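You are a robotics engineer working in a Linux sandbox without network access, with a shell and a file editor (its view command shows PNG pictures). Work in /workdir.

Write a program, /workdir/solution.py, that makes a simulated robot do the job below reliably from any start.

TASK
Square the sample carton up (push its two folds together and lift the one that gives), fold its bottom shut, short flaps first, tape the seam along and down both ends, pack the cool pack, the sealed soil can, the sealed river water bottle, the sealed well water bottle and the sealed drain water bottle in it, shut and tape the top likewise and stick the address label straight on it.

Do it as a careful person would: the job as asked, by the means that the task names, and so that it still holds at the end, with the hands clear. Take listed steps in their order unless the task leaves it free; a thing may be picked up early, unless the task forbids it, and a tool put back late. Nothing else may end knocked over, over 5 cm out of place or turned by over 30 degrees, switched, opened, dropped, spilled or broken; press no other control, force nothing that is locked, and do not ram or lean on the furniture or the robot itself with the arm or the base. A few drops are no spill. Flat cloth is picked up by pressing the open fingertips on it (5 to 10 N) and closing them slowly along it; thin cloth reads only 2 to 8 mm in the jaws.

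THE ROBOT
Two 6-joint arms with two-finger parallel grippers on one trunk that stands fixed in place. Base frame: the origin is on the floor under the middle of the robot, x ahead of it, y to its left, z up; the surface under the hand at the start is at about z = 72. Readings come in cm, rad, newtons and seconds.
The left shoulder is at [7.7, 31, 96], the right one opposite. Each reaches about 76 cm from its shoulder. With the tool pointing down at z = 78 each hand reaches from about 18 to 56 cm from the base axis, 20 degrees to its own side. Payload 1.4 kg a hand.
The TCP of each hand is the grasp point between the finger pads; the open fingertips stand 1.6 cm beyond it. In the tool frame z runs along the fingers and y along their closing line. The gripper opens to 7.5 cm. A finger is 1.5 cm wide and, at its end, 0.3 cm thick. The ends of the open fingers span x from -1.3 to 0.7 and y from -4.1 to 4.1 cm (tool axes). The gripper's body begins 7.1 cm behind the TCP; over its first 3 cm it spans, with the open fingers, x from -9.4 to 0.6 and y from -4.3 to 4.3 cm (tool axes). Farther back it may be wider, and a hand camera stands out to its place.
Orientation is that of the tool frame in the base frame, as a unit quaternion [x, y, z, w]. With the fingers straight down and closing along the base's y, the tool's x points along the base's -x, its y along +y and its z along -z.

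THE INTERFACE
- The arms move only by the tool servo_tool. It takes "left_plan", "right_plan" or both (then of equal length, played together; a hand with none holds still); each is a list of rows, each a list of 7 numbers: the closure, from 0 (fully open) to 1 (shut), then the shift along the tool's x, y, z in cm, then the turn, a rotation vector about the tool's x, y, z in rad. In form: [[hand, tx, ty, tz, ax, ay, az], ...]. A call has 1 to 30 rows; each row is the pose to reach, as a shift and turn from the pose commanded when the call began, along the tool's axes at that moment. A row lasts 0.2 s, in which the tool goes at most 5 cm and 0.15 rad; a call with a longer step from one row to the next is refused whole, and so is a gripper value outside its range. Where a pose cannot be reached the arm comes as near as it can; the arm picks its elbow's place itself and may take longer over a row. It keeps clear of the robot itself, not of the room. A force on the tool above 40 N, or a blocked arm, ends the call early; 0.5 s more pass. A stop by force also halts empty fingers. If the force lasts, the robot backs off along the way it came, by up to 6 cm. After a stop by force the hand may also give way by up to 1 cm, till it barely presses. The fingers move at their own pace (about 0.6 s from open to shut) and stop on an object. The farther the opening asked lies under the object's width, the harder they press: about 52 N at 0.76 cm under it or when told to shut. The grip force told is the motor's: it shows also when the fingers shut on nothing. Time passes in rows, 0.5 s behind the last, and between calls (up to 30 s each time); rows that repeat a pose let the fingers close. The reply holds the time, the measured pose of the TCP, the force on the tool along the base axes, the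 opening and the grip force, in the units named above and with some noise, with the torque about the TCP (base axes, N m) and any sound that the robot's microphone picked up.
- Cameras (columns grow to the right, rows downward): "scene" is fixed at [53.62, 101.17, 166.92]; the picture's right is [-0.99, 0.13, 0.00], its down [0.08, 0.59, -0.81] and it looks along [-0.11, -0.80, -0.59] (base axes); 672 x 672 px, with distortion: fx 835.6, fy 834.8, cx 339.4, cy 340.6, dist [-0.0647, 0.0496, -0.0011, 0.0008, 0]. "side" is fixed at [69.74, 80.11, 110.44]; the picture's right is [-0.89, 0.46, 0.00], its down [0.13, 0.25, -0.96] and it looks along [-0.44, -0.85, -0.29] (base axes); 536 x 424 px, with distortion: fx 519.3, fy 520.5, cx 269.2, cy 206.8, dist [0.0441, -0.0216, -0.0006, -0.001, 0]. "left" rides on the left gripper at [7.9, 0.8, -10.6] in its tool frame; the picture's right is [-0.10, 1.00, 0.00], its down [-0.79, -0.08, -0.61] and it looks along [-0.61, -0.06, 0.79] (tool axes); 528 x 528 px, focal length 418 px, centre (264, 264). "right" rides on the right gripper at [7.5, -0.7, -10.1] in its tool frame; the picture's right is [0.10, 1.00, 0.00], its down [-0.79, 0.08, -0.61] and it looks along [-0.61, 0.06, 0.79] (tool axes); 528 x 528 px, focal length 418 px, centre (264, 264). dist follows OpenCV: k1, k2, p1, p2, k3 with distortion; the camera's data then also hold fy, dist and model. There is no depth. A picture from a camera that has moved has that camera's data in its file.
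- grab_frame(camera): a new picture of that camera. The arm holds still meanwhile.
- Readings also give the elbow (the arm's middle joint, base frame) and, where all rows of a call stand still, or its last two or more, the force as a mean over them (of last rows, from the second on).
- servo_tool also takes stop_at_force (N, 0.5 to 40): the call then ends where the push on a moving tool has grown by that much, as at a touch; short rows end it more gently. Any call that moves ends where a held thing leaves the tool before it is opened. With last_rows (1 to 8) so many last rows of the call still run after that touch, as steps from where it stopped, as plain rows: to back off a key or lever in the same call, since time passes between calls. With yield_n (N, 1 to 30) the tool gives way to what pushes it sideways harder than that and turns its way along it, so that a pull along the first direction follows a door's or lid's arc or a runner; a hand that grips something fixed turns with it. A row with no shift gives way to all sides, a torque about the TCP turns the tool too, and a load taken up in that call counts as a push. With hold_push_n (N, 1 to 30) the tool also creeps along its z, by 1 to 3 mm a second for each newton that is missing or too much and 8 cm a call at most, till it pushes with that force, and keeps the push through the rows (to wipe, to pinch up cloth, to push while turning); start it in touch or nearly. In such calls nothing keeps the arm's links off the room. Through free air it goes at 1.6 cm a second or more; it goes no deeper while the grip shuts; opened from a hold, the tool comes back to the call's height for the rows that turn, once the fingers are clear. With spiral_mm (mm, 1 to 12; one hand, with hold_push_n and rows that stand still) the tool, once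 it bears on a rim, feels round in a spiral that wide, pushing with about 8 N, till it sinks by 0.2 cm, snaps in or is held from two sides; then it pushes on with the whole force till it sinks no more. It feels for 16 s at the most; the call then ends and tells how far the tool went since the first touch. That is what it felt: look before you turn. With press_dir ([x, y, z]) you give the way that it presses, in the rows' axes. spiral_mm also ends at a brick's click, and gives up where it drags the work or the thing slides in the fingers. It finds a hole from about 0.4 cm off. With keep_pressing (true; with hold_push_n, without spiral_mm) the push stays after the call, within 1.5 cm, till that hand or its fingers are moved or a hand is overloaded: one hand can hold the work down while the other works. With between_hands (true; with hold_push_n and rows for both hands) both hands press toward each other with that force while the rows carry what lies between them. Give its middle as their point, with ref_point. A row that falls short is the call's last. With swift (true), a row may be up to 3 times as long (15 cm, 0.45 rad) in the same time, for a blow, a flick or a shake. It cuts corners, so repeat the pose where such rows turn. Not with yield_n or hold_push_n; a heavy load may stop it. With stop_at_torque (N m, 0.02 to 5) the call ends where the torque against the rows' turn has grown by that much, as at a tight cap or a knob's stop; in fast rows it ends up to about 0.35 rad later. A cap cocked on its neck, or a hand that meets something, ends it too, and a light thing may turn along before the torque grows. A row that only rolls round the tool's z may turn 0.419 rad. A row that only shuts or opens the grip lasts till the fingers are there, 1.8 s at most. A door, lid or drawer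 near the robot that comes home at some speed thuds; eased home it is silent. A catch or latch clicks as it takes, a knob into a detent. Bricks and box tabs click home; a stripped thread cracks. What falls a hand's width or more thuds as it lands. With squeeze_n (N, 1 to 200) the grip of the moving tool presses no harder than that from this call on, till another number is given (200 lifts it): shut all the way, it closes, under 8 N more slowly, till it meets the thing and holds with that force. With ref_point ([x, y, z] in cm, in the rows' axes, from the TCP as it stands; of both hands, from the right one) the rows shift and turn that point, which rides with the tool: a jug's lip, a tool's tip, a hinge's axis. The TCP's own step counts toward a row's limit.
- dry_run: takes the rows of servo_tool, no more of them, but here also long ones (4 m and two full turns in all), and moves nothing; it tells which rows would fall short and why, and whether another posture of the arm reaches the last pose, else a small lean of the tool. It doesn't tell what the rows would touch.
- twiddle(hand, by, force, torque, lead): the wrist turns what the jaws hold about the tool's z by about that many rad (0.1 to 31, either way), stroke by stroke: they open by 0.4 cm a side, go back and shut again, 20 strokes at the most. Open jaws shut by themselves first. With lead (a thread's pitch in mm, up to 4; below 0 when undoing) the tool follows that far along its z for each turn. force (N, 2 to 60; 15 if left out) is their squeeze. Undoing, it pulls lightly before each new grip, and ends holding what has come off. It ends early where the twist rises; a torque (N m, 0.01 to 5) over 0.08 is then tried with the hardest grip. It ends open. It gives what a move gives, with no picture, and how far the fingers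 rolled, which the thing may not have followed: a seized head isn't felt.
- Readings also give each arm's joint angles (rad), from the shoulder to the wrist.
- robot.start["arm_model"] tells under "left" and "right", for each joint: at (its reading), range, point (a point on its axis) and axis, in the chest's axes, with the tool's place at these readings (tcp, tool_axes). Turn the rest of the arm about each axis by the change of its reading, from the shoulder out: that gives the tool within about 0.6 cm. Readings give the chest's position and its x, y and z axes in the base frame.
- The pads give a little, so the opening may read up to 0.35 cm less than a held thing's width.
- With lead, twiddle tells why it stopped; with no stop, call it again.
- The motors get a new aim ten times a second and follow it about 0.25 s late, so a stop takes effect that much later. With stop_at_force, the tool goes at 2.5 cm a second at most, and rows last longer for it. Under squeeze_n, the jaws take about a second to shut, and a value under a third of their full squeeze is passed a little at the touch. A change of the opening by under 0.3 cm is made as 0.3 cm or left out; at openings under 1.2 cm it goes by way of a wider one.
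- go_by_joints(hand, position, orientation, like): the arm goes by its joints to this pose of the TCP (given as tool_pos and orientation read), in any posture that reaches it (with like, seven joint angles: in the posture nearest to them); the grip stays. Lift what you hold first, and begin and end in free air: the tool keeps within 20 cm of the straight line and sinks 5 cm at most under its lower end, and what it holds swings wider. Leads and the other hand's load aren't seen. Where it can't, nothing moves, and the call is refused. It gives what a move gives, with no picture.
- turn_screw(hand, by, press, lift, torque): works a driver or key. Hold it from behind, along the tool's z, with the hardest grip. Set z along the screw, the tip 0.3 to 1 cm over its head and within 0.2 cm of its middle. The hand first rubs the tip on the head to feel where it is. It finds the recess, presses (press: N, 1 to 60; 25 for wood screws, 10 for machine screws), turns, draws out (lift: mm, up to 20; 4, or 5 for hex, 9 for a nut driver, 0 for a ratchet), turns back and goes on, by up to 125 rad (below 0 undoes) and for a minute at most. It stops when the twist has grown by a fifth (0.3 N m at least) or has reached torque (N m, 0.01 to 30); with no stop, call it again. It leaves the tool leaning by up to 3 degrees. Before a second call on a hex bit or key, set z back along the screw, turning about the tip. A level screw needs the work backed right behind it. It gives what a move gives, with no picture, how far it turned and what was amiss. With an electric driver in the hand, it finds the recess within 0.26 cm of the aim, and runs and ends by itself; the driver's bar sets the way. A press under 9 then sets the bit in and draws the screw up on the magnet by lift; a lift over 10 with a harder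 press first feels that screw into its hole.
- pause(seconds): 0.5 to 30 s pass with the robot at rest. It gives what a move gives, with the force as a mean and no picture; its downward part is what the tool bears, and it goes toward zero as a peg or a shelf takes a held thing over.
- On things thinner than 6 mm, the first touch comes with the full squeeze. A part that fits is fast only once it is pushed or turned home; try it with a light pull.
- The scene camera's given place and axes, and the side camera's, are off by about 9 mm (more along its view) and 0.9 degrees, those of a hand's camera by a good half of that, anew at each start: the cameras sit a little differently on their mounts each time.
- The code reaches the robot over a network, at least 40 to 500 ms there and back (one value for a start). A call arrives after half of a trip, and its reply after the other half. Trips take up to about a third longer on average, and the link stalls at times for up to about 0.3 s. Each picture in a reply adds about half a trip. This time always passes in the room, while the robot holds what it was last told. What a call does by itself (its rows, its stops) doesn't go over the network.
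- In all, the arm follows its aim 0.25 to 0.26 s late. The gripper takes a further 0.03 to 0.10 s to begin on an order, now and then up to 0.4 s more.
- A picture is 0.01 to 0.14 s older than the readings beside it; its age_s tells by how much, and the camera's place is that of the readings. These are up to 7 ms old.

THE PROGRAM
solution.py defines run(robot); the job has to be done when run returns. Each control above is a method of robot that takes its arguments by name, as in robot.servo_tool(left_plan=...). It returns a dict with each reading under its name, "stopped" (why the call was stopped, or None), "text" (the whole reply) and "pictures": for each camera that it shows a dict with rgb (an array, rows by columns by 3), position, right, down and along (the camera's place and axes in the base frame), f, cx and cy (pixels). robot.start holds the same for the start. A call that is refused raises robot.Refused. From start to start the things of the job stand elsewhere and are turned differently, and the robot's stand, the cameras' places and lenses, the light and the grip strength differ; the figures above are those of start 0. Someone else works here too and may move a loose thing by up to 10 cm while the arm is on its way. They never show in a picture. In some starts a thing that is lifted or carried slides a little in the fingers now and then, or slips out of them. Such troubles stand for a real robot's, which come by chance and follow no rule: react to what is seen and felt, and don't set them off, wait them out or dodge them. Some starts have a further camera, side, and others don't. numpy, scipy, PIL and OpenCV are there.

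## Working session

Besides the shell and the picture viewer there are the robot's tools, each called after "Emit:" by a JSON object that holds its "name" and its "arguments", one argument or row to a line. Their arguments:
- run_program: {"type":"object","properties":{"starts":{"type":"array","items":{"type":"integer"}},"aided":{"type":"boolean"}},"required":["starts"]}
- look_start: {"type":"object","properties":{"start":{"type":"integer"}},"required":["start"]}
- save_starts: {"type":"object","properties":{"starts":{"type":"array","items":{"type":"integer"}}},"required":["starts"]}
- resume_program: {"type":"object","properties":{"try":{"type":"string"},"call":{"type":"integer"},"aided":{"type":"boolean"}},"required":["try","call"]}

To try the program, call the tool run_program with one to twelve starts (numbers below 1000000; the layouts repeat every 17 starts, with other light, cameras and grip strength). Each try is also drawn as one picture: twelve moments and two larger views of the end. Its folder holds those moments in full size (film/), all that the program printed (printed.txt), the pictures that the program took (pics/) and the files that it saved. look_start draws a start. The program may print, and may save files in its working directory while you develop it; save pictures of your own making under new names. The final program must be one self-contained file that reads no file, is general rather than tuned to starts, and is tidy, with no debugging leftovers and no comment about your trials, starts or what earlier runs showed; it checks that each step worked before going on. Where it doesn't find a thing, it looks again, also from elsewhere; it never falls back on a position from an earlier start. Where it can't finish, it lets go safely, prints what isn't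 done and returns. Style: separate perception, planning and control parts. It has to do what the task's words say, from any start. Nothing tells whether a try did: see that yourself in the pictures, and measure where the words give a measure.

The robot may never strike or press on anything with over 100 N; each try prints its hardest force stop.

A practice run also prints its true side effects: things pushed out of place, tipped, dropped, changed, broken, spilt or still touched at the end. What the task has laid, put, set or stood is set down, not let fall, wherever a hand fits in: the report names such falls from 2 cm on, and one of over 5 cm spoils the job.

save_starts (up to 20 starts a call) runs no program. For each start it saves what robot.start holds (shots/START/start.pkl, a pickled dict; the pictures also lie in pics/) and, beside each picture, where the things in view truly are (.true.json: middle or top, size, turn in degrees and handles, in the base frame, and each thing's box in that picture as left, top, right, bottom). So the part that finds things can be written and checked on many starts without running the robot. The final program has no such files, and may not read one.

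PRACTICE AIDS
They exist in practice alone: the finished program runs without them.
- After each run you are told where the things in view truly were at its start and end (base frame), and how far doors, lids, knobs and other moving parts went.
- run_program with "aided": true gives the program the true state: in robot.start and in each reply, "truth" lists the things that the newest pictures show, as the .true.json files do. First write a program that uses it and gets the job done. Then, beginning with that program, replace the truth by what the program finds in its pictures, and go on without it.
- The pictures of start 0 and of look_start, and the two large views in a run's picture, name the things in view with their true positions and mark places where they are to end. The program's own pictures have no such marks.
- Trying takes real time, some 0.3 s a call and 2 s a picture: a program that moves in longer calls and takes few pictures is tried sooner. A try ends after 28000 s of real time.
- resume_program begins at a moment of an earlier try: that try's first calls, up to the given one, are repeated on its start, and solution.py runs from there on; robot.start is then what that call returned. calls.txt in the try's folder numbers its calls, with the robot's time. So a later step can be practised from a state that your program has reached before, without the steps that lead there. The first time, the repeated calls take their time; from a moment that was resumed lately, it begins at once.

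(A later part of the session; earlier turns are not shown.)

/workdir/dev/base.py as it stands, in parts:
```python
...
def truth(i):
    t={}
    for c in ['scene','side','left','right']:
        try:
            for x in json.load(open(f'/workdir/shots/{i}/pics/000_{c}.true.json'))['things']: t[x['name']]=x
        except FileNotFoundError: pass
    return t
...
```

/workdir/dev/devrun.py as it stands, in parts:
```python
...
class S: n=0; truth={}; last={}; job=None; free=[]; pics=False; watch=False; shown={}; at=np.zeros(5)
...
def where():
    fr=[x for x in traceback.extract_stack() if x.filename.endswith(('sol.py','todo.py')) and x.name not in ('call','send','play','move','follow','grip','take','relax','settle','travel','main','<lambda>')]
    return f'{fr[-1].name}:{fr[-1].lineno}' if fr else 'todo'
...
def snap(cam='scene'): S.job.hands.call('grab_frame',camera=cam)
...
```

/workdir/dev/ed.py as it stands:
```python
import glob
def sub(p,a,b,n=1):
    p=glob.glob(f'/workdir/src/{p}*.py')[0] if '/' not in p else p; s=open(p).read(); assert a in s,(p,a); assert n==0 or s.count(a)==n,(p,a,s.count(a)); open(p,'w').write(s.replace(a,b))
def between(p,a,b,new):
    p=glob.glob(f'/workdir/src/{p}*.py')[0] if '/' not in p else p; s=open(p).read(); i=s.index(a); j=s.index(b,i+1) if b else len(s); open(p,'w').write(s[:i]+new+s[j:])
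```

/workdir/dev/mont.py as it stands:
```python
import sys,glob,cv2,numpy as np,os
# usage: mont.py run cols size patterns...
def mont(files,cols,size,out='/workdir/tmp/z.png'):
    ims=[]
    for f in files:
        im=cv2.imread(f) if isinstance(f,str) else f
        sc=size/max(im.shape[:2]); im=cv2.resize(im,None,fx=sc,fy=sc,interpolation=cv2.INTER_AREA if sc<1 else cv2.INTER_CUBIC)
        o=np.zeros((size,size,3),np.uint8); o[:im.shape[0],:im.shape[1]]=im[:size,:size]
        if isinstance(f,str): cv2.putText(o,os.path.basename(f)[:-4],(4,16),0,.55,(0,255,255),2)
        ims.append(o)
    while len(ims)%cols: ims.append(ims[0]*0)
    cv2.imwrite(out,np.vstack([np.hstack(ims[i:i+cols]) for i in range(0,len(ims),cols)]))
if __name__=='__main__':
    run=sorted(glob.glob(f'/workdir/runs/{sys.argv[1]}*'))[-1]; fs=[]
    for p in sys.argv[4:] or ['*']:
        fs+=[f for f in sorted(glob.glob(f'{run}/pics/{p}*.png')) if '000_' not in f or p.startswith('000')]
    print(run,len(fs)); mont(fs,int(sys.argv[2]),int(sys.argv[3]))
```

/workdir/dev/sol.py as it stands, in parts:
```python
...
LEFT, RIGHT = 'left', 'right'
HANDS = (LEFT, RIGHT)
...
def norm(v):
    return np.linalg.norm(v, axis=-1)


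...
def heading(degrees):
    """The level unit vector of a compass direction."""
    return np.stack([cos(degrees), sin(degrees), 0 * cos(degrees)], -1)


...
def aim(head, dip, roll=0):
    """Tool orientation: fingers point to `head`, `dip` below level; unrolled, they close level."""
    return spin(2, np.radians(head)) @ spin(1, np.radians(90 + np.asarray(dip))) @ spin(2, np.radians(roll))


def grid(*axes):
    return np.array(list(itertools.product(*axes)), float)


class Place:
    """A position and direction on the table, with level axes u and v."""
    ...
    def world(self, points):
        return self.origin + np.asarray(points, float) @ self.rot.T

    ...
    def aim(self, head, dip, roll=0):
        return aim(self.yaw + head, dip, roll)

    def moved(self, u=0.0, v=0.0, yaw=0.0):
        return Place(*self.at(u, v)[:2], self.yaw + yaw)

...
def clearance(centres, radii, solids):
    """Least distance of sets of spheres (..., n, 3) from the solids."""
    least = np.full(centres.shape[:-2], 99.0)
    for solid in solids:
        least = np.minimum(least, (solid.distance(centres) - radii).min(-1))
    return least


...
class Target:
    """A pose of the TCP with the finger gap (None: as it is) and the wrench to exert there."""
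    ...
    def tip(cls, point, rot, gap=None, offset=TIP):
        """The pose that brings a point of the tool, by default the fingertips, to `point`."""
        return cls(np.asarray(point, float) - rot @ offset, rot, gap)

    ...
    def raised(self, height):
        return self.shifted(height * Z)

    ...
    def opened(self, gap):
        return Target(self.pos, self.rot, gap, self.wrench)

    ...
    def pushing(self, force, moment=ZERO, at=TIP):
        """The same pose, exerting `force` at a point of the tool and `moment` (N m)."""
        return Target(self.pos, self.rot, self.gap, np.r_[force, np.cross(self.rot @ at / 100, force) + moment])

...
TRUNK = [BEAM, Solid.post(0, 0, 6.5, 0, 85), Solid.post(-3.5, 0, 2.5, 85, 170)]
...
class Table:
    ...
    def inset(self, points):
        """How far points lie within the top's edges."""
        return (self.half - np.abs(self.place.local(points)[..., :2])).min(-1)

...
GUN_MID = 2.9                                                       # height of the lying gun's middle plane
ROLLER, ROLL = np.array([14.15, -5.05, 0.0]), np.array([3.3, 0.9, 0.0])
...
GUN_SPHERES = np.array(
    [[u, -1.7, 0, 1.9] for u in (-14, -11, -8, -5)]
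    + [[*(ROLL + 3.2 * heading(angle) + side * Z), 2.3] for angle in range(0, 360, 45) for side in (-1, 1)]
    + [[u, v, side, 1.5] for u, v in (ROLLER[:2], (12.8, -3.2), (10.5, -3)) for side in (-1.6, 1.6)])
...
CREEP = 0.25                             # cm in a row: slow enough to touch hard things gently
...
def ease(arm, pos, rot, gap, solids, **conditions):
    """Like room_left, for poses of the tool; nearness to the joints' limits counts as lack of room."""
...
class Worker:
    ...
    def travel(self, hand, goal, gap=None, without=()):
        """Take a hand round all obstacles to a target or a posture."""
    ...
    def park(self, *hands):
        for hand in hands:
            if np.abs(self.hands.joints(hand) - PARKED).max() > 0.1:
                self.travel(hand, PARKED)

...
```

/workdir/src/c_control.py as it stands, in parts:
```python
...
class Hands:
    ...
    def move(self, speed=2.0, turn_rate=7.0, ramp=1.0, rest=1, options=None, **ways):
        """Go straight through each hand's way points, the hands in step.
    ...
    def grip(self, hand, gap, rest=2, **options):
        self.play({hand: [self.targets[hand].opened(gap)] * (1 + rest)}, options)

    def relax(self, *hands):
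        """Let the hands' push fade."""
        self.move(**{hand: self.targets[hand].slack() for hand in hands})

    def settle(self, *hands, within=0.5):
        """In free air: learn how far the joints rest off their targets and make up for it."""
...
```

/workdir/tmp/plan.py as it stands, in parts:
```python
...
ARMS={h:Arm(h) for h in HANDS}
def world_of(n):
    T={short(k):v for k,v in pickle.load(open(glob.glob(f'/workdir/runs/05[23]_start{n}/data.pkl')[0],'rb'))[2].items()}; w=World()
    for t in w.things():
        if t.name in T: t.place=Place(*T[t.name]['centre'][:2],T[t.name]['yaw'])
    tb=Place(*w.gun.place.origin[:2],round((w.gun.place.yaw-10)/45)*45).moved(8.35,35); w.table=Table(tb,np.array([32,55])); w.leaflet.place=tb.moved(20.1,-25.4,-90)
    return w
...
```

View /workdir/tmp/z.png

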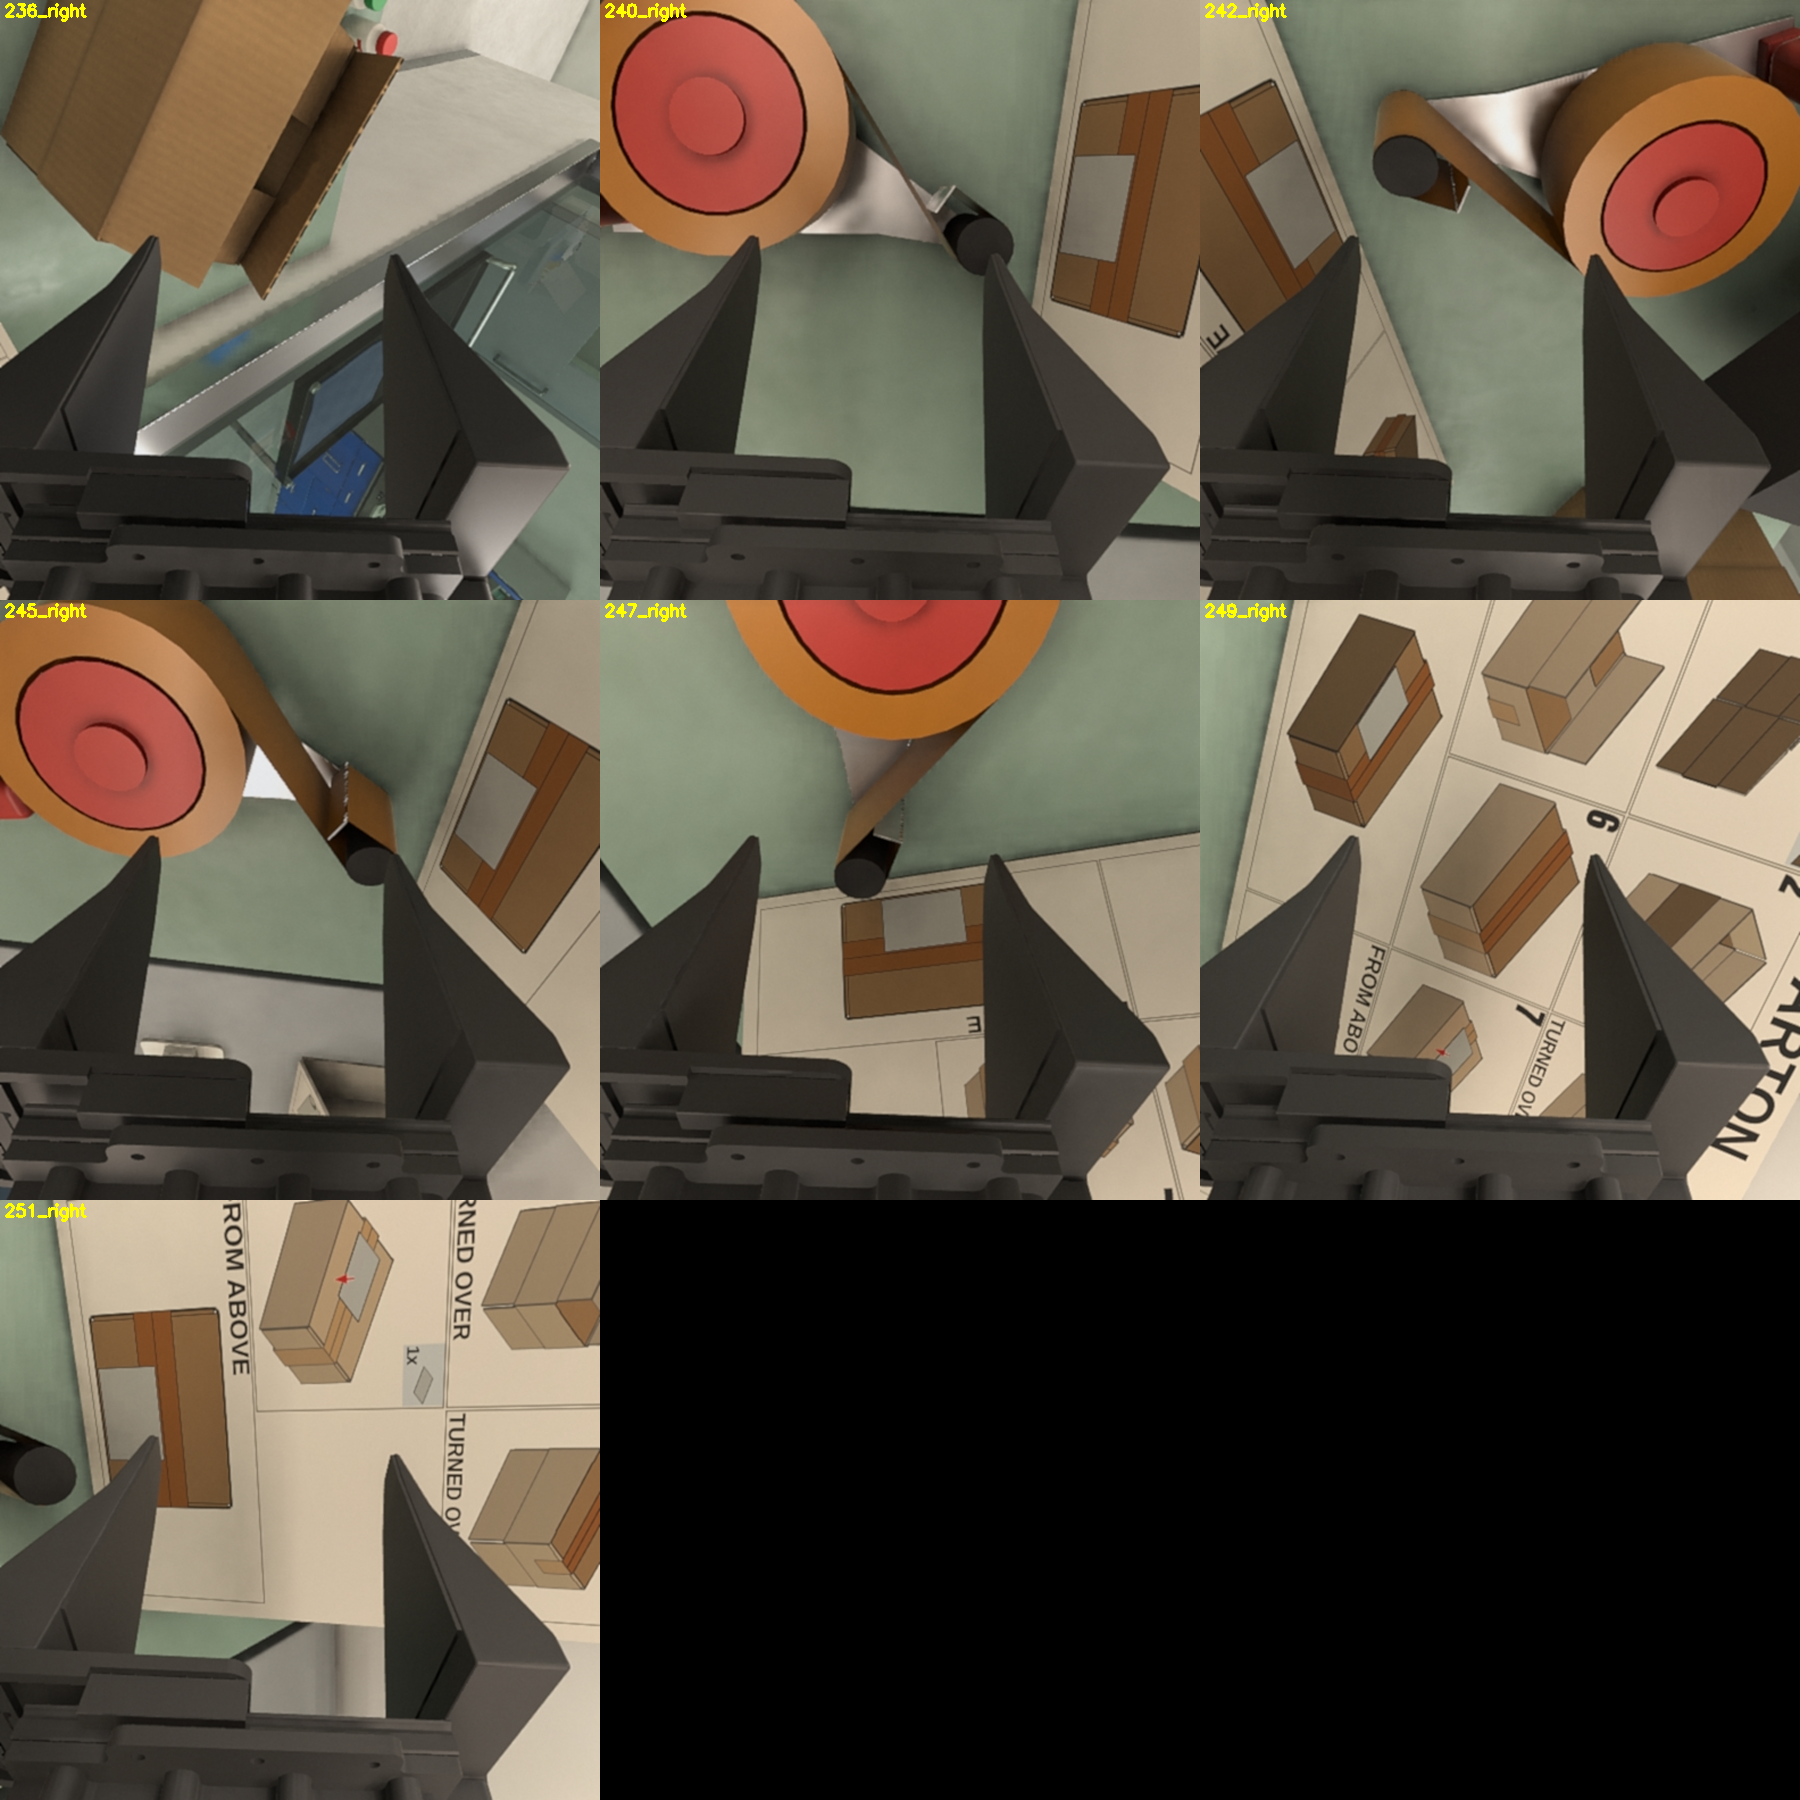

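```bash
cd /workdir/tmp; cat > g2.py <<'EOF'
from plan import *
arm=ARMS[RIGHT]
def rate(w,places,grip,gap,lifts=((0,0),(6,0)),solids=None):
    solids=w.solids(w.gun,w.carton,*w.items) if solids is None else solids
    O=np.array([p.origin for p in places]); R=np.array([p.rot for p in places])
    pos=O+GUN_MID*Z+R@grip.pos; rot=R@grip.rot
    return np.min([ease(arm,pos+l*Z-b*rot[:,:,2],rot,gap,solids) for l,b in lifts],0)
def body_ok(w,places):
    pts=np.array([p.world(GUN_SPHERES[:,:3]+GUN_MID*Z) for p in places])
    return clearance(pts,GUN_SPHERES[:,3]*.9,w.solids(w.gun,w.carton,*w.items)+TRUNK), w.table.inset(np.array([p.world([[-2,0,0],[10,-3,0],[3,5,0],[3,-3,0]]) for p in places])).min(-1)
if __name__=='__main__':
  for n in (0,1,2,4,6,7,9,10,11,14,15,16):
    w=world_of(n); g=w.gun.place
    D=grid(np.arange(-24,25,2),np.arange(-24,25,2),np.arange(-120,121,7.5)); P=[Place(*(g.numbers+d)) for d in D]
    a,b=body_ok(w,P); ok=np.flatnonzero((a>.7)&(b>0)); D=D[ok]; P=[P[i] for i in ok]
    cost=np.maximum(norm(D[:,:2])/5,abs(D[:,2])/30)
    s=f'{n} {g.numbers}'
    for dip in (90,75,60):
        r=rate(w,P,Target([-5.2,-1.7,-.6],aim(0,dip,180)),4.2); k=np.where(r>1,cost+.01*norm(D[:,:2])+.001*abs(D[:,2]),99).argmin(); s+=f'| {dip}: r0={r[cost.argmin()]:.1f} {D[k]} '
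    print(s)
    nr=[(round(float(rate(w,[g],Target([x,-1.7,-.3],aim(hd,dip,ro)),4.2)[0]),1),x,hd,dip,ro) for x in (-5.2,-9,-13.5) for hd in (0,180) for dip in (90,75,60,45) for ro in (0,180)]
    rr=[(round(float(rate(w,[g],Target([14.15,-5.05,2.4],aim(hd,dip,ro)),4.5)[0]),1),hd,dip,ro) for hd in range(0,360,30) for dip in (90,70,50) for ro in (0,180)]
    hh=[(round(float(rate(w,[g],Target([3.3,.9,4],aim(hd,dip,ro)),4.5)[0]),1),hd,dip,ro) for hd in range(0,360,30) for dip in (90,70,50) for ro in (0,180)]
    print('     handle',sorted(nr)[::-1][:2],'roller',sorted(rr)[::-1][:2],'hub',sorted(hh)[::-1][:1])
EOF
python3 g2.py
```

```text
0 [  4.7 -50.8 -35. ]| 90: r0=-4.4 [ 0.  -2.  22.5] | 75: r0=-4.7 [ 0.  -2.  22.5] | 60: r0=-4.7 [ 0.  -2.  22.5] 
     handle [(1.6, -5.2, 180, 60, 180), (0.8, -5.2, 180, 75, 180)] roller [(4.2, 0, 50, 0), (3.7, 330, 50, 0)] hub [(6.0, 120, 70, 180)]
1 [  1.1 -47.2 -35. ]| 90: r0=-5.5 [-2.  -4.  22.5] | 75: r0=-0.0 [ 0. -4. 30.] | 60: r0=-3.0 [ 0. -4. 30.] 
     handle [(-0.0, -5.2, 0, 75, 180), (-1.2, -5.2, 0, 45, 0)] roller [(4.2, 0, 50, 0), (3.6, 210, 90, 0)] hub [(2.4, 120, 70, 180)]
2 [ 11.7 -50.8 -35. ]| 90: r0=-4.4 [ 0.  -2.  22.5] | 75: r0=-4.7 [-2. -4. 15.] | 60: r0=-5.4 [-2.  -4.  22.5] 
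     handle [(1.6, -5.2, 180, 60, 180), (0.8, -5.2, 180, 75, 180)] roller [(4.2, 0, 50, 0), (3.7, 330, 50, 0)] hub [(6.0, 120, 70, 180)]
4 [  8.2 -47.2 -35. ]| 90: r0=-5.5 [ 0. -4. 30.] | 75: r0=-5.9 [ 0. -4. 30.] | 60: r0=-6.4 [ 0. -4. 30.] 
     handle [(-0.1, -13.5, 180, 90, 0), (-0.1, -13.5, 0, 90, 180)] roller [(4.2, 0, 50, 0), (3.6, 210, 90, 0)] hub [(2.4, 120, 70, 180)]
6 [ 18.8 -43.7 -35. ]| 90: r0=-10.3 [-2.  -6.  37.5] | 75: r0=-4.3 [-2.  -6.  37.5] | 60: r0=-3.9 [ 0. -6. 45.] 
     handle [(-0.4, -13.5, 0, 45, 180), (-1.7, -9, 0, 60, 180)] roller [(3.3, 30, 50, 0), (3.1, 300, 50, 0)] hub [(4.0, 210, 70, 180)]
7 [ 44.2 -27.6  10. ]| 90: r0=-17.5 [-2.  -4.  37.5] | 75: r0=-17.0 [ 0.  -2.  37.5] | 60: r0=-16.8 [ 0. -4. 30.] 
     handle [(8.0, -5.2, 0, 75, 0), (7.0, -5.2, 0, 60, 0)] roller [(4.2, 0, 50, 0), (3.9, 330, 50, 0)] hub [(10.6, 0, 70, 0)]
9 [ 49.2 -32.6  10. ]| 90: r0=-14.7 [ 0.  -2.  37.5] | 75: r0=-14.0 [ 0. -4. 30.] | 60: r0=-13.8 [ 0. -2. 30.] 
     handle [(8.0, -5.2, 0, 75, 0), (8.0, -9, 0, 75, 0)] roller [(4.2, 0, 50, 0), (3.9, 330, 50, 0)] hub [(10.0, 330, 70, 0)]
10 [ 11.7 -36.6 -35. ]| 90: r0=-4.4 [  0.  -12.   67.5] | 75: r0=-10.9 [  2.  -10.   67.5] | 60: r0=-6.4 [ 12.    0.  -67.5] 
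     handle [(-3.1, -13.5, 180, 75, 180), (-3.3, -9, 180, 90, 180)] roller [(1.1, 90, 70, 180), (0.7, 270, 90, 0)] hub [(-1.2, 330, 50, 180)]
11 [ -2.4 -50.8 -35. ]| 90: r0=-2.1 [ 0. -2. 15.] | 75: r0=-2.1 [ 0. -2. 15.] | 60: r0=-1.6 [ 0. -2. 15.] 
     handle [(1.6, -5.2, 180, 60, 180), (0.8, -5.2, 180, 75, 180)] roller [(4.2, 0, 50, 0), (3.7, 330, 50, 0)] hub [(6.0, 120, 70, 180)]
14 [ 15.3 -47.2 -35. ]| 90: r0=-3.2 [ 0. -4. 30.] | 75: r0=-5.0 [ 0. -4. 30.] | 60: r0=-6.4 [ 0. -4. 30.] 
     handle [(-0.2, -13.5, 0, 75, 180), (-1.5, -13.5, 0, 45, 0)] roller [(4.2, 0, 50, 0), (3.3, 30, 50, 0)] hub [(3.7, 150, 70, 180)]
15 [ 49.2 -57.6  10. ]| 90: r0=-3.4 [ 0.  0. 15.] | 75: r0=-2.2 [-2.   0.   7.5] | 60: r0=-1.7 [0.  0.  7.5] 
     handle [(8.0, -5.2, 0, 75, 0), (8.0, -9, 0, 75, 0)] roller [(-0.9, 330, 50, 0), (-2.6, 300, 50, 0)] hub [(8.9, 330, 50, 0)]
16 [  4.7 -57.8 -35. ]| 90: r0=1.9 [0. 0. 0.] | 75: r0=1.1 [0. 0. 0.] | 60: r0=0.6 [0.  0.  7.5] 
     handle [(5.0, -5.2, 180, 90, 180), (5.0, -5.2, 0, 90, 0)] roller [(4.2, 0, 50, 0), (3.9, 330, 50, 0)] hub [(9.0, 240, 90, 0)]
```

```bash
cd /workdir/dev; cat > todo.py <<'EOF'
from devrun import *
def gun(j,tag=''):
    snap('right'); t=S.truth['tape gun']; print('  gun',tag,t['centre'],t['yaw'],t['tilt'],'tape gun' in S.last)
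def main(j):
    w=j.world; S.pics=True; j.park(*HANDS); h=j.hands; a=j.arms[RIGHT]
    def at(p,grip): return Target(p.world(grip.pos+GUN_MID*Z),p.rot@grip.rot,grip.gap)
    def pivot(p,c,ang,d=(0,0)):
        o=p.world(c); q=Place(0,0,p.yaw+ang); return Place(*(o-q.rot@c)[:2]+d,q.yaw)
    def best(P,point,gap):
        c=[Target.tip(point,aim(hd,dip,ro),gap) for hd in range(0,360,15) for dip in (90,80,70) for ro in (0,180)]
        e=[min(min(ease(a,at(p,g).pos+l*Z,at(p,g).rot,gap,w.solids(w.gun)) for p in P for l in (0,5)),3)-g.rot[2,2] for g in c]; print(max(e)); return c[np.argmax(e)]
    g=w.gun.place
    P=[pivot(g,ROLLER,k) for k in (0,12,25)]; G=best(P,ROLLER+.7*Z,4.4)
    j.travel(RIGHT,at(g,G).raised(6)); gun(j); h.move(1,right=at(g,G)); h.settle(RIGHT); h.grip(RIGHT,0); gun(j)
    h.move(.7,3,right=[at(p,G).opened(0) for p in P]); gun(j,P[-1].numbers)
    h.move(.7,3,right=[at(P[-1].moved(-3),G).opened(0)]); gun(j,P[-1].moved(-3).numbers)
    h.grip(RIGHT,4.4); h.move(right=h.targets[RIGHT].raised(7)); gun(j)
    t=S.truth['tape gun']; g=w.gun.place=Place(*t['centre'][:2],t['yaw'])
    P=[pivot(g,ROLL,k) for k in (0,-10,-20)]; G=best(P,ROLL+2.4*Z,6)
    j.travel(RIGHT,at(g,G).raised(5)); h.move(1,right=at(g,G).raised(1.2)); h.move(CREEP,right=[at(g,G),at(g,G).pushing(-6*Z)]); gun(j)
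    h.move(.7,3,right=[at(p,G).pushing(-6*Z) for p in P]); gun(j,P[-1].numbers)
    h.move(.7,3,right=[at(P[-1].moved(3),G).pushing(-6*Z)]); gun(j,P[-1].moved(3).numbers)
    h.relax(RIGHT); h.grip(RIGHT,0); gun(j)
    h.grip(RIGHT,5); h.move(right=h.targets[RIGHT].raised(7)); gun(j)
EOF
```

```text
(no output)
```

Emit:
{"name": "resume_program", "arguments": {
  "try": "066_start0",
  "call": 193,
  "aided": true
}}

```text
start 0: the program ran to its end; ended at 534 s after 30 calls; force stops 0; side effects: pk gun was pushed out of place; picture: runs/068_start0/film.png
truly, at the start (base frame, cm): sample carton middle [33.1, -17.5, 72.2], turned -135.0 degrees; cool pack middle [42.3, 8.6, 73.2], turned 6.0 degrees; sample carton inside top [29.9, -14.4, 80.3], turned -135.0 degrees; sealed soil can middle [56.1, 17.0, 73.6], turned 168.0 degrees; sealed river water bottle middle [47.8, 19.6, 75.8], turned -160.0 degrees; sealed well water bottle middle [51.8, 4.6, 75.8], turned -162.0 degrees; sealed drain water bottle middle [63.6, 8.0, 75.8], turned 31.0 degrees; address label middle [61.7, -6.6, 79.5], turned -135.0 degrees; sample carton left top flap middle [41.8, -21.2, 72.8], turned to 0.0 degrees (shut 90.0, open 0.0); sample carton front top flap middle [39.5, -24.0, 72.2], turned to 0.0 degrees (shut 90.0, open 0.0); sample carton left wall middle [35.6, -15.1, 72.8], turned to 2.0 degrees (shut 90.0, open 0.0); sample carton back top flap middle [28.2, -35.3, 73.1], turned to 0.0 degrees (shut 90.0, open 0.0); sample carton left bottom flap middle [29.4, -8.9, 72.8], turned to 0.0 degrees (shut 90.0, open 0.0); sample carton back wall middle [21.8, -28.8, 73.1], turned to 178.0 degrees (shut 90.0, open 0.0); sample carton front bottom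 flap middle [26.6, -11.1, 72.2], turned to 0.0 degrees (shut 90.0, open 0.0); sample carton back bottom flap middle [15.3, -22.4, 73.1], turned to 0.0 degrees (shut 90.0, open 0.0)
truly, at the end (base frame, cm): sample carton middle [32.4, -17.9, 85.1], turned -77.0 degrees; cool pack middle [70.4, -26.0, 73.2], turned 21.0 degrees; sample carton inside top [40.4, -16.0, 89.6], turned -77.0 degrees; sealed soil can middle [56.1, 17.0, 73.6], turned 168.0 degrees; sealed river water bottle middle [47.8, 19.6, 75.8], turned -160.0 degrees; sealed well water bottle middle [56.5, 8.9, 75.8], turned -161.0 degrees; sealed drain water bottle middle [63.6, 8.0, 75.8], turned 31.0 degrees; address label middle [61.7, -6.6, 79.5], turned -135.0 degrees; red tape gun middle [10.2, -51.8, 74.9], turned -31.0 degrees; carton leaflet middle [33.1, -65.1, 85.3], turned -132.0 degrees; sample carton right wall middle [43.1, -27.5, 85.1], turned to 89.2 degrees (shut 90.0, open 0.0); sample carton right top flap middle [43.0, -27.5, 76.4], turned to 0.2 degrees (shut 90.0, open 0.0); sample carton front top flap middle [32.5, -17.9, 76.0], turned to 0.7 degrees (shut 90.0, open 0.0); collection vial middle [-28.8, -68.1, 77.3], turned -135.0 degrees; sample carton right bottom flap middle [42.2, -23.6, 90.1], turned to 85.9 degrees (shut 90.0, open 0.0); sample carton front bottom flap middle [34.9, -17.3, 93.4], turned to 38.4 degrees (shut 90.0, open 0.0)
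truly, parts that move: sample carton left top flap turns from 90 (shut) to 0 (open) degrees: 0 at the start, -0.8 to 0 on the way, -0.8 at the end; sample carton front top flap turns from 90 (shut) to 0 (open) degrees: 0 at the start, 0 to 0.7 on the way, 0.7 at the end; sample carton left wall turns from 90 (shut) to 0 (open) degrees: 2 at the start, 2 to 89.2 on the way, 89.2 at the end; sample carton back top flap turns from 90 (shut) to 0 (open) degrees: 0 at the start, 0 to 0 on the way, 0 at the end; sample carton left bottom flap turns from 90 (shut) to 0 (open) degrees: 0 at the start, 0 to 86.9 on the way, 86.9 at the end; sample carton back wall turns from 90 (shut) to 0 (open) degrees: 178 at the start, 90.8 to 178 on the way, 90.8 at the end; sample carton front bottom flap turns from 90 (shut) to 0 (open) degrees: 0 at the start, 0 to 38.4 on the way, 38.4 at the end; sample carton back bottom flap turns from 90 (shut) to 0 (open) degrees: 0 at the start, 0 to 28.4 on the way, 28.4 at the end
```

```bash
cd /workdir; dev/lg 068 60 | grep -v -e pic -e park; rm -f tmp/z.png; python3 dev/mont.py 068 4 380
```

```text
/workdir/runs/068_start0
resume (np.float64(0.04925444142410079), '/workdir/runs/066_start0/state/193.pkl', 193)
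3.984807753012208
#196 todo R 18,-64,86 e0.0,0.1,-0.0 a0 g4.4 
#197 todo R 13,-63,82 e-0.0,0.1,-0.2 a0 g4.4 
  gun  [4.7, -50.8, 74.9] -35.0 0 True
#199 todo R 13,-63,76 e1.1,-0.7,2.4 a5 g4.4 
#200 todo R 13,-63,76 e2.0,-0.5,2.2 a7 g4.5 
#201 todo R 13,-63,76 e-0.3,0.1,-1.2 a1 g0.0 
  gun  [6.0, -53.1, 74.9] -27.0 0 True
#203 todo R 13,-63,76 e-0.3,0.4,-1.3 a1 g0.0 
  gun [ -0.6 -55.6 350.5] [6.0, -53.1, 74.9] -27.0 0 True
#205 todo R 10,-62,76 e-0.0,0.9,-1.5 a2 g0.0 
  gun [ -3.5 -55.1 350.5] [6.0, -53.1, 74.9] -27.0 0 True
#207 todo R 10,-62,76 e-0.1,0.8,-1.5 a2 g4.4 
#208 todo R 10,-62,83 e-0.1,0.3,-1.4 a2 g4.4 
  gun  [5.8, -52.1, 74.9] -26.0 0 True
3.984807753012208
#210 todo R 9,-53,82 e-0.0,0.1,0.0 a1 g6.0 
#211 todo R 9,-53,78 e-0.0,0.1,0.0 a1 g6.0 
#212 todo R 9,-53,77 e-0.0,0.0,0.9 a1 g6.0 F0,0,-6 
  gun  [5.8, -52.1, 74.9] -26.0 0 True
#214 todo R 9,-53,77 e-0.5,-0.9,1.0 a2 g6.0 F0,0,-6 
  gun [  6.2 -51.  -46. ] [5.8, -52.1, 74.9] -26.0 0 True
#216 todo R 11,-55,77 e-0.4,0.6,0.8 a1 g5.9 F0,0,-6 
  gun [  8.3 -53.1 -46. ] [8.1, -52.7, 74.9] -26.0 0 True
#218 todo R 11,-55,77 e-0.0,0.4,0.8 a1 g6.0 
#219 todo R 11,-55,77 e0.2,0.2,0.8 a2 g0.0 
  gun  [10.3, -52.5, 74.9] -31.0 0 True
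#221 todo R 11,-55,77 e0.9,-0.9,0.9 a3 g5.0 
#222 todo R 11,-55,84 e0.7,-0.0,-0.1 a1 g5.0 
  gun  [10.2, -51.8, 74.9] -31.0 0 True
== checkpoint 223 end t=533
/workdir/runs/068_start0 11
```

View /workdir/tmp/z.png

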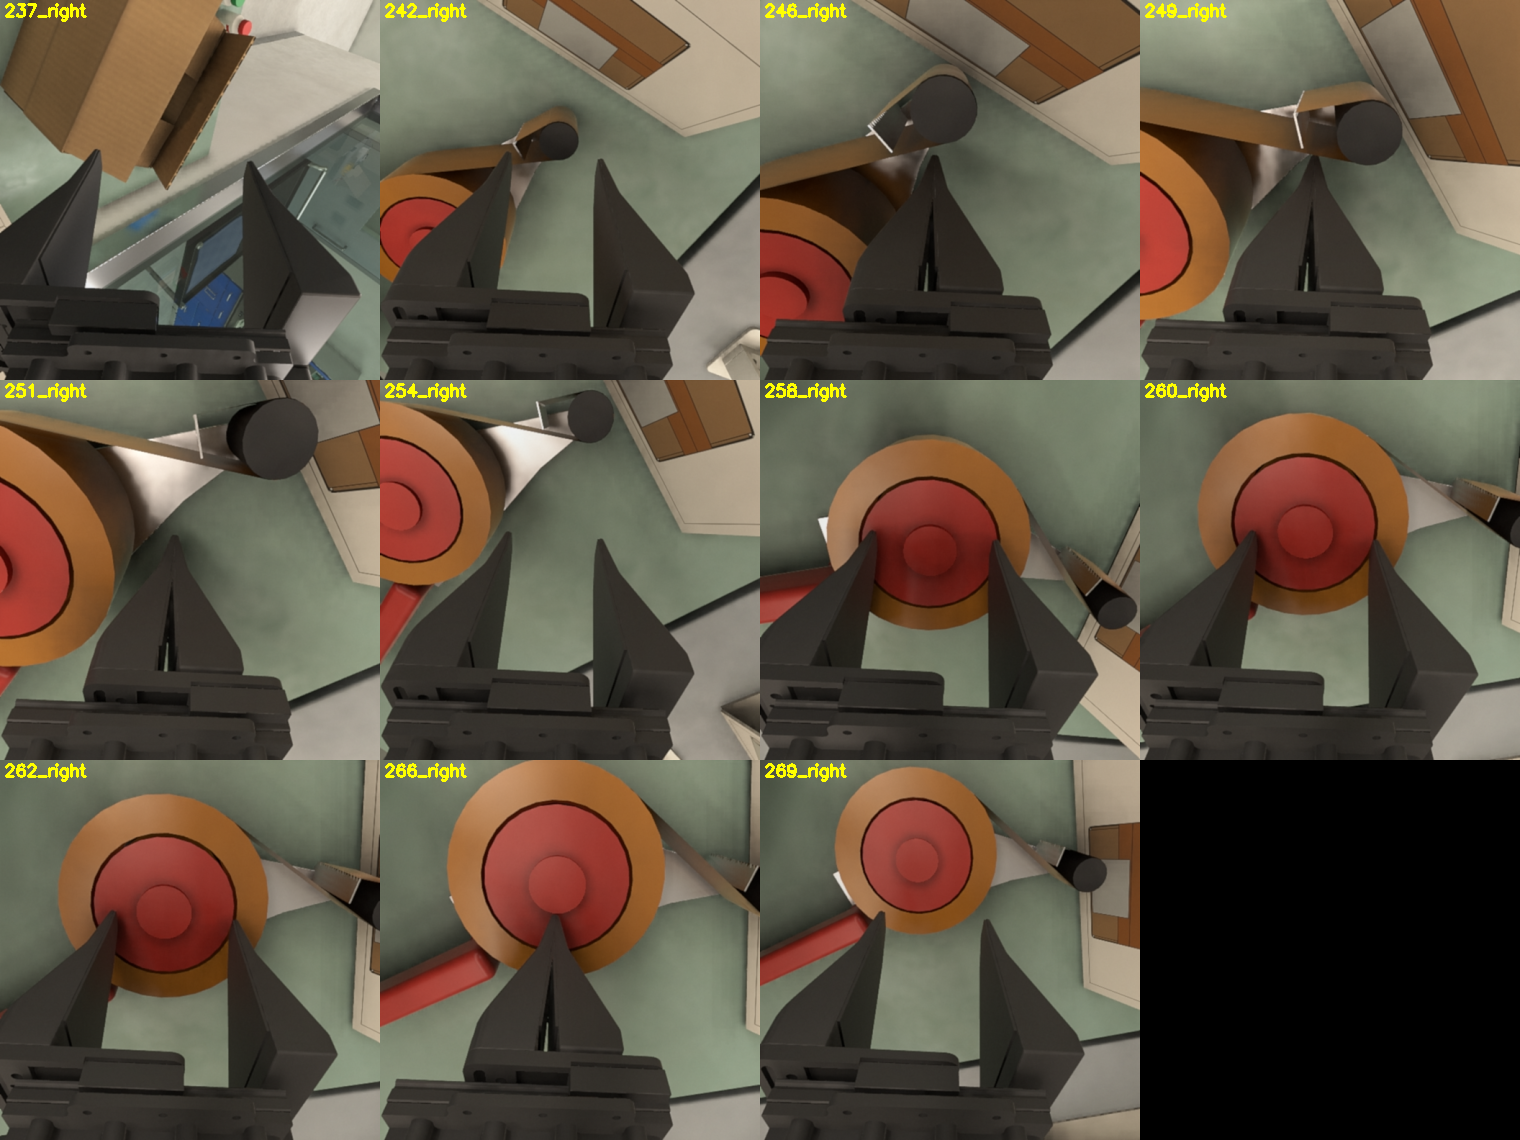

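```bash
cd /workdir/dev; python3 - <<'EOF'
from ed import *
sub('./todo.py','for hd in range(0,360,15)','for hd in (116,-64,100,-80)')
sub('./todo.py','ROLLER+.7*Z,4.4','ROLLER+1.0*Z,4.8')
between('./todo.py',"    t=S.truth['tape gun']; g=w.gun",None,'')
sub('./todo.py',"    h.grip(RIGHT,4.4)","    h.move(.7,3,right=[at(p,G).opened(0) for p in P[::-1]]); gun(j,P[0].numbers)\n    h.grip(RIGHT,4.4)")
EOF
```

```text
(no output)
```

Emit:
{"name": "resume_program", "arguments": {
  "try": "066_start0",
  "call": 193,
  "aided": true
}}

```text
start 0: the program ran to its end; ended at 507 s after 16 calls; force stops 0; side effects: pk gun was pushed out of place; picture: runs/069_start0/film.png
truly, at the start (base frame, cm): sample carton middle [33.1, -17.5, 72.2], turned -135.0 degrees; cool pack middle [42.3, 8.6, 73.2], turned 6.0 degrees; sample carton inside top [29.9, -14.4, 80.3], turned -135.0 degrees; sealed soil can middle [56.1, 17.0, 73.6], turned 168.0 degrees; sealed river water bottle middle [47.8, 19.6, 75.8], turned -160.0 degrees; sealed well water bottle middle [51.8, 4.6, 75.8], turned -162.0 degrees; sealed drain water bottle middle [63.6, 8.0, 75.8], turned 31.0 degrees; address label middle [61.7, -6.6, 79.5], turned -135.0 degrees; sample carton left top flap middle [41.8, -21.2, 72.8], turned to 0.0 degrees (shut 90.0, open 0.0); sample carton front top flap middle [39.5, -24.0, 72.2], turned to 0.0 degrees (shut 90.0, open 0.0); sample carton left wall middle [35.6, -15.1, 72.8], turned to 2.0 degrees (shut 90.0, open 0.0); sample carton back top flap middle [28.2, -35.3, 73.1], turned to 0.0 degrees (shut 90.0, open 0.0); sample carton left bottom flap middle [29.4, -8.9, 72.8], turned to 0.0 degrees (shut 90.0, open 0.0); sample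 carton back wall middle [21.8, -28.8, 73.1], turned to 178.0 degrees (shut 90.0, open 0.0); sample carton front bottom flap middle [26.6, -11.1, 72.2], turned to 0.0 degrees (shut 90.0, open 0.0); sample carton back bottom flap middle [15.3, -22.4, 73.1], turned to 0.0 degrees (shut 90.0, open 0.0)
truly, at the end (base frame, cm): sample carton middle [32.4, -17.9, 85.1], turned -77.0 degrees; cool pack middle [70.4, -26.0, 73.2], turned 21.0 degrees; sample carton inside top [40.4, -16.0, 89.6], turned -77.0 degrees; sealed soil can middle [56.1, 17.0, 73.6], turned 168.0 degrees; sealed river water bottle middle [47.8, 19.6, 75.8], turned -160.0 degrees; sealed well water bottle middle [56.5, 8.9, 75.8], turned -161.0 degrees; sealed drain water bottle middle [63.6, 8.0, 75.8], turned 31.0 degrees; address label middle [61.7, -6.6, 79.5], turned -135.0 degrees; red tape gun middle [17.5, -48.6, 74.9], turned -88.0 degrees; carton leaflet middle [31.6, -64.1, 85.3], turned -135.0 degrees; collection vial middle [-28.8, -68.1, 77.3], turned -135.0 degrees; vial carrier middle [-24.6, -83.6, 75.3], turned -132.0 degrees
truly, parts that move: sample carton left top flap turns from 90 (shut) to 0 (open) degrees: 0 at the start, -0.8 to 0 on the way, -0.8 at the end; sample carton front top flap turns from 90 (shut) to 0 (open) degrees: 0 at the start, 0 to 0.7 on the way, 0.7 at the end; sample carton left wall turns from 90 (shut) to 0 (open) degrees: 2 at the start, 2 to 89.2 on the way, 89.2 at the end; sample carton back top flap turns from 90 (shut) to 0 (open) degrees: 0 at the start, 0 to 0 on the way, 0 at the end; sample carton left bottom flap turns from 90 (shut) to 0 (open) degrees: 0 at the start, 0 to 86.9 on the way, 86.9 at the end; sample carton back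 wall turns from 90 (shut) to 0 (open) degrees: 178 at the start, 90.8 to 178 on the way, 90.8 at the end; sample carton front bottom flap turns from 90 (shut) to 0 (open) degrees: 0 at the start, 0 to 38.4 on the way, 38.4 at the end; sample carton back bottom flap turns from 90 (shut) to 0 (open) degrees: 0 at the start, 0 to 28.4 on the way, 28.4 at the end
```

```bash
cd /workdir; dev/lg 069 60 | grep -v -e pic -e park; rm -f tmp/z.png; python3 dev/mont.py 069 4 300
```

```text
/workdir/runs/069_start0
resume (np.float64(0.04925444142410079), '/workdir/runs/066_start0/state/193.pkl', 193)
3.7033113848564043
#196 todo R 13,-63,82 e0.0,-0.0,-0.1 a0 g4.8 
  gun  [4.7, -50.8, 74.9] -35.0 0 True
#198 todo R 13,-63,76 e-0.2,0.1,-0.2 a0 g4.8 
#199 todo R 13,-63,76 e-0.6,0.1,-0.2 a1 g2.4 
  gun  [12.1, -47.6, 74.9] -68.0 0 True
#201 todo R 13,-63,76 e-0.1,0.3,-0.2 a1 g2.4 
  gun [ -0.6 -55.6 350.5] [11.7, -47.5, 75.0] -65.0 1 True
#203 todo R 10,-62,76 e0.1,0.1,-0.1 a1 g2.4 
  gun [ -3.5 -55.1 350.5] [9.9, -47.1, 75.0] -68.0 2 True
#205 todo R 13,-63,76 e-0.4,-0.1,-0.2 a1 g2.4 
  gun [  3.8 -50.7 325.5] [17.5, -48.6, 74.9] -88.0 0 True
#207 todo R 13,-63,76 e-0.3,-0.1,-0.2 a1 g4.4 
#208 todo R 13,-63,83 e-0.0,0.2,-0.3 a1 g4.4 
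  gun  [17.5, -48.6, 74.9] -88.0 0 True
== checkpoint 209 end t=506
/workdir/runs/069_start0 7
```

View /workdir/tmp/z.png

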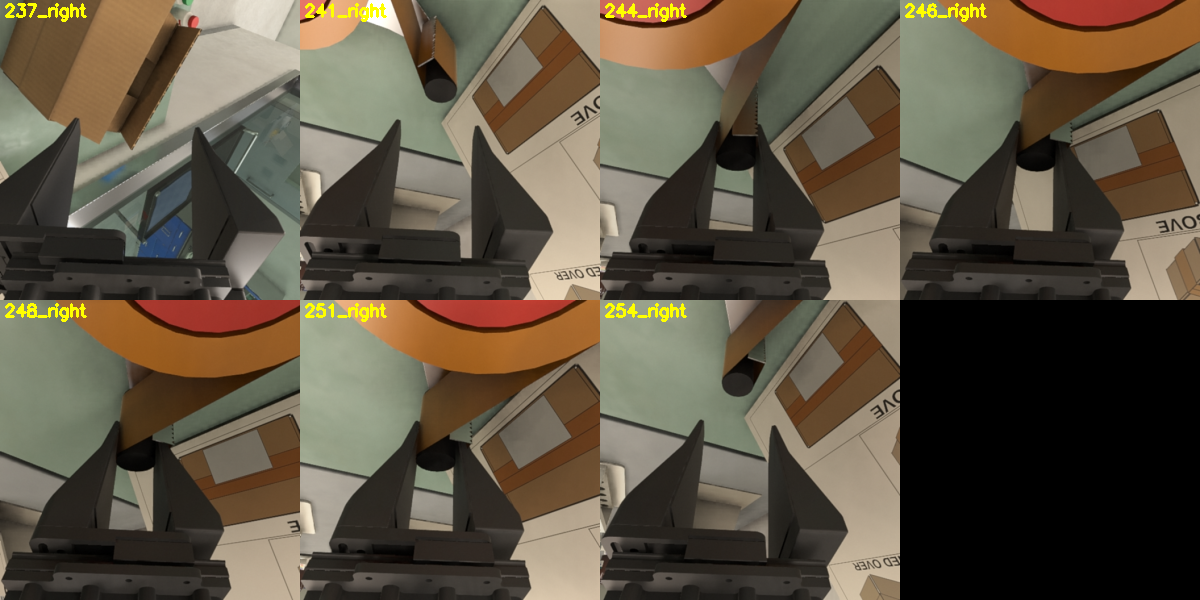

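```bash
cd /workdir/dev; python3 - <<'EOF'
from ed import *
between('./todo.py',"    g=w.gun.place\n",None,'''    g=w.gun.place
    for k,(s,z) in enumerate(((4,0),(2,0),(0,1))):
        G=Target.tip(ROLLER+s*heading(151)+z*Z,aim(151,90,180),6)
        if k==0: j.travel(RIGHT,at(g,G).raised(6))
        h.move(1,right=[at(g,G).raised(4),at(g,G)]); gun(j); h.grip(RIGHT,0); gun(j,s)
        if h.gap(RIGHT)>.1:
            for ang in (15,0): h.move(.7,3,right=at(pivot(g,ROLLER,ang),G).opened(0)); gun(j,pivot(g,ROLLER,ang).numbers)
        h.grip(RIGHT,6); h.move(right=h.targets[RIGHT].raised(4))
        t=S.truth['tape gun']; g=w.gun.place=Place(*t['centre'][:2],t['yaw'])
''')
EOF
```

```text
(no output)
```

Emit:
{"name": "resume_program", "arguments": {
  "try": "066_start0",
  "call": 193,
  "aided": true
}}

```text
start 0: the program ran to its end; ended at 529 s after 33 calls; force stops 0; side effects: pk gun was pushed out of place; picture: runs/070_start0/film.png
truly, at the start (base frame, cm): sample carton middle [33.1, -17.5, 72.2], turned -135.0 degrees; cool pack middle [42.3, 8.6, 73.2], turned 6.0 degrees; sample carton inside top [29.9, -14.4, 80.3], turned -135.0 degrees; sealed soil can middle [56.1, 17.0, 73.6], turned 168.0 degrees; sealed river water bottle middle [47.8, 19.6, 75.8], turned -160.0 degrees; sealed well water bottle middle [51.8, 4.6, 75.8], turned -162.0 degrees; sealed drain water bottle middle [63.6, 8.0, 75.8], turned 31.0 degrees; address label middle [61.7, -6.6, 79.5], turned -135.0 degrees; sample carton left top flap middle [41.8, -21.2, 72.8], turned to 0.0 degrees (shut 90.0, open 0.0); sample carton front top flap middle [39.5, -24.0, 72.2], turned to 0.0 degrees (shut 90.0, open 0.0); sample carton left wall middle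 [35.6, -15.1, 72.8], turned to 2.0 degrees (shut 90.0, open 0.0); sample carton back top flap middle [28.2, -35.3, 73.1], turned to 0.0 degrees (shut 90.0, open 0.0); sample carton left bottom flap middle [29.4, -8.9, 72.8], turned to 0.0 degrees (shut 90.0, open 0.0); sample carton back wall middle [21.8, -28.8, 73.1], turned to 178.0 degrees (shut 90.0, open 0.0); sample carton front bottom flap middle [26.6, -11.1, 72.2], turned to 0.0 degrees (shut 90.0, open 0.0); sample carton back bottom flap middle [15.3, -22.4, 73.1], turned to 0.0 degrees (shut 90.0, open 0.0)
truly, at the end (base frame, cm): sample carton middle [32.4, -17.9, 85.1], turned -77.0 degrees; cool pack middle [70.4, -26.0, 73.2], turned 21.0 degrees; sample carton inside top [40.4, -16.0, 89.6], turned -77.0 degrees; sealed soil can middle [56.1, 17.0, 73.6], turned 168.0 degrees; sealed river water bottle middle [47.8, 19.6, 75.8], turned -160.0 degrees; sealed well water bottle middle [56.5, 8.9, 75.8], turned -161.0 degrees; sealed drain water bottle middle [63.6, 8.0, 75.8], turned 31.0 degrees; address label middle [61.7, -6.6, 79.5], turned -135.0 degrees; red tape gun middle [-0.6, -60.4, 74.9], turned 5.0 degrees; carton leaflet middle [32.6, -65.5, 85.3], turned -132.0 degrees; collection vial middle [-28.8, -68.1, 77.3], turned -135.0 degrees; vial carrier middle [-24.6, -83.6, 75.3], turned -132.0 degrees
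truly, parts that move: sample carton left top flap turns from 90 (shut) to 0 (open) degrees: 0 at the start, -0.8 to 0 on the way, -0.8 at the end; sample carton front top flap turns from 90 (shut) to 0 (open) degrees: 0 at the start, 0 to 0.7 on the way, 0.7 at the end; sample carton left wall turns from 90 (shut) to 0 (open) degrees: 2 at the start, 2 to 89.2 on the way, 89.2 at the end; sample carton back top flap turns from 90 (shut) to 0 (open) degrees: 0 at the start, 0 to 0 on the way, 0 at the end; sample carton left bottom flap turns from 90 (shut) to 0 (open) degrees: 0 at the start, 0 to 86.9 on the way, 86.9 at the end; sample carton back wall turns from 90 (shut) to 0 (open) degrees: 178 at the start, 90.8 to 178 on the way, 90.8 at the end; sample carton front bottom flap turns from 90 (shut) to 0 (open) degrees: 0 at the start, 0 to 38.4 on the way, 38.4 at the end; sample carton back bottom flap turns from 90 (shut) to 0 (open) degrees: 0 at the start, 0 to 28.4 on the way, 28.4 at the end
```

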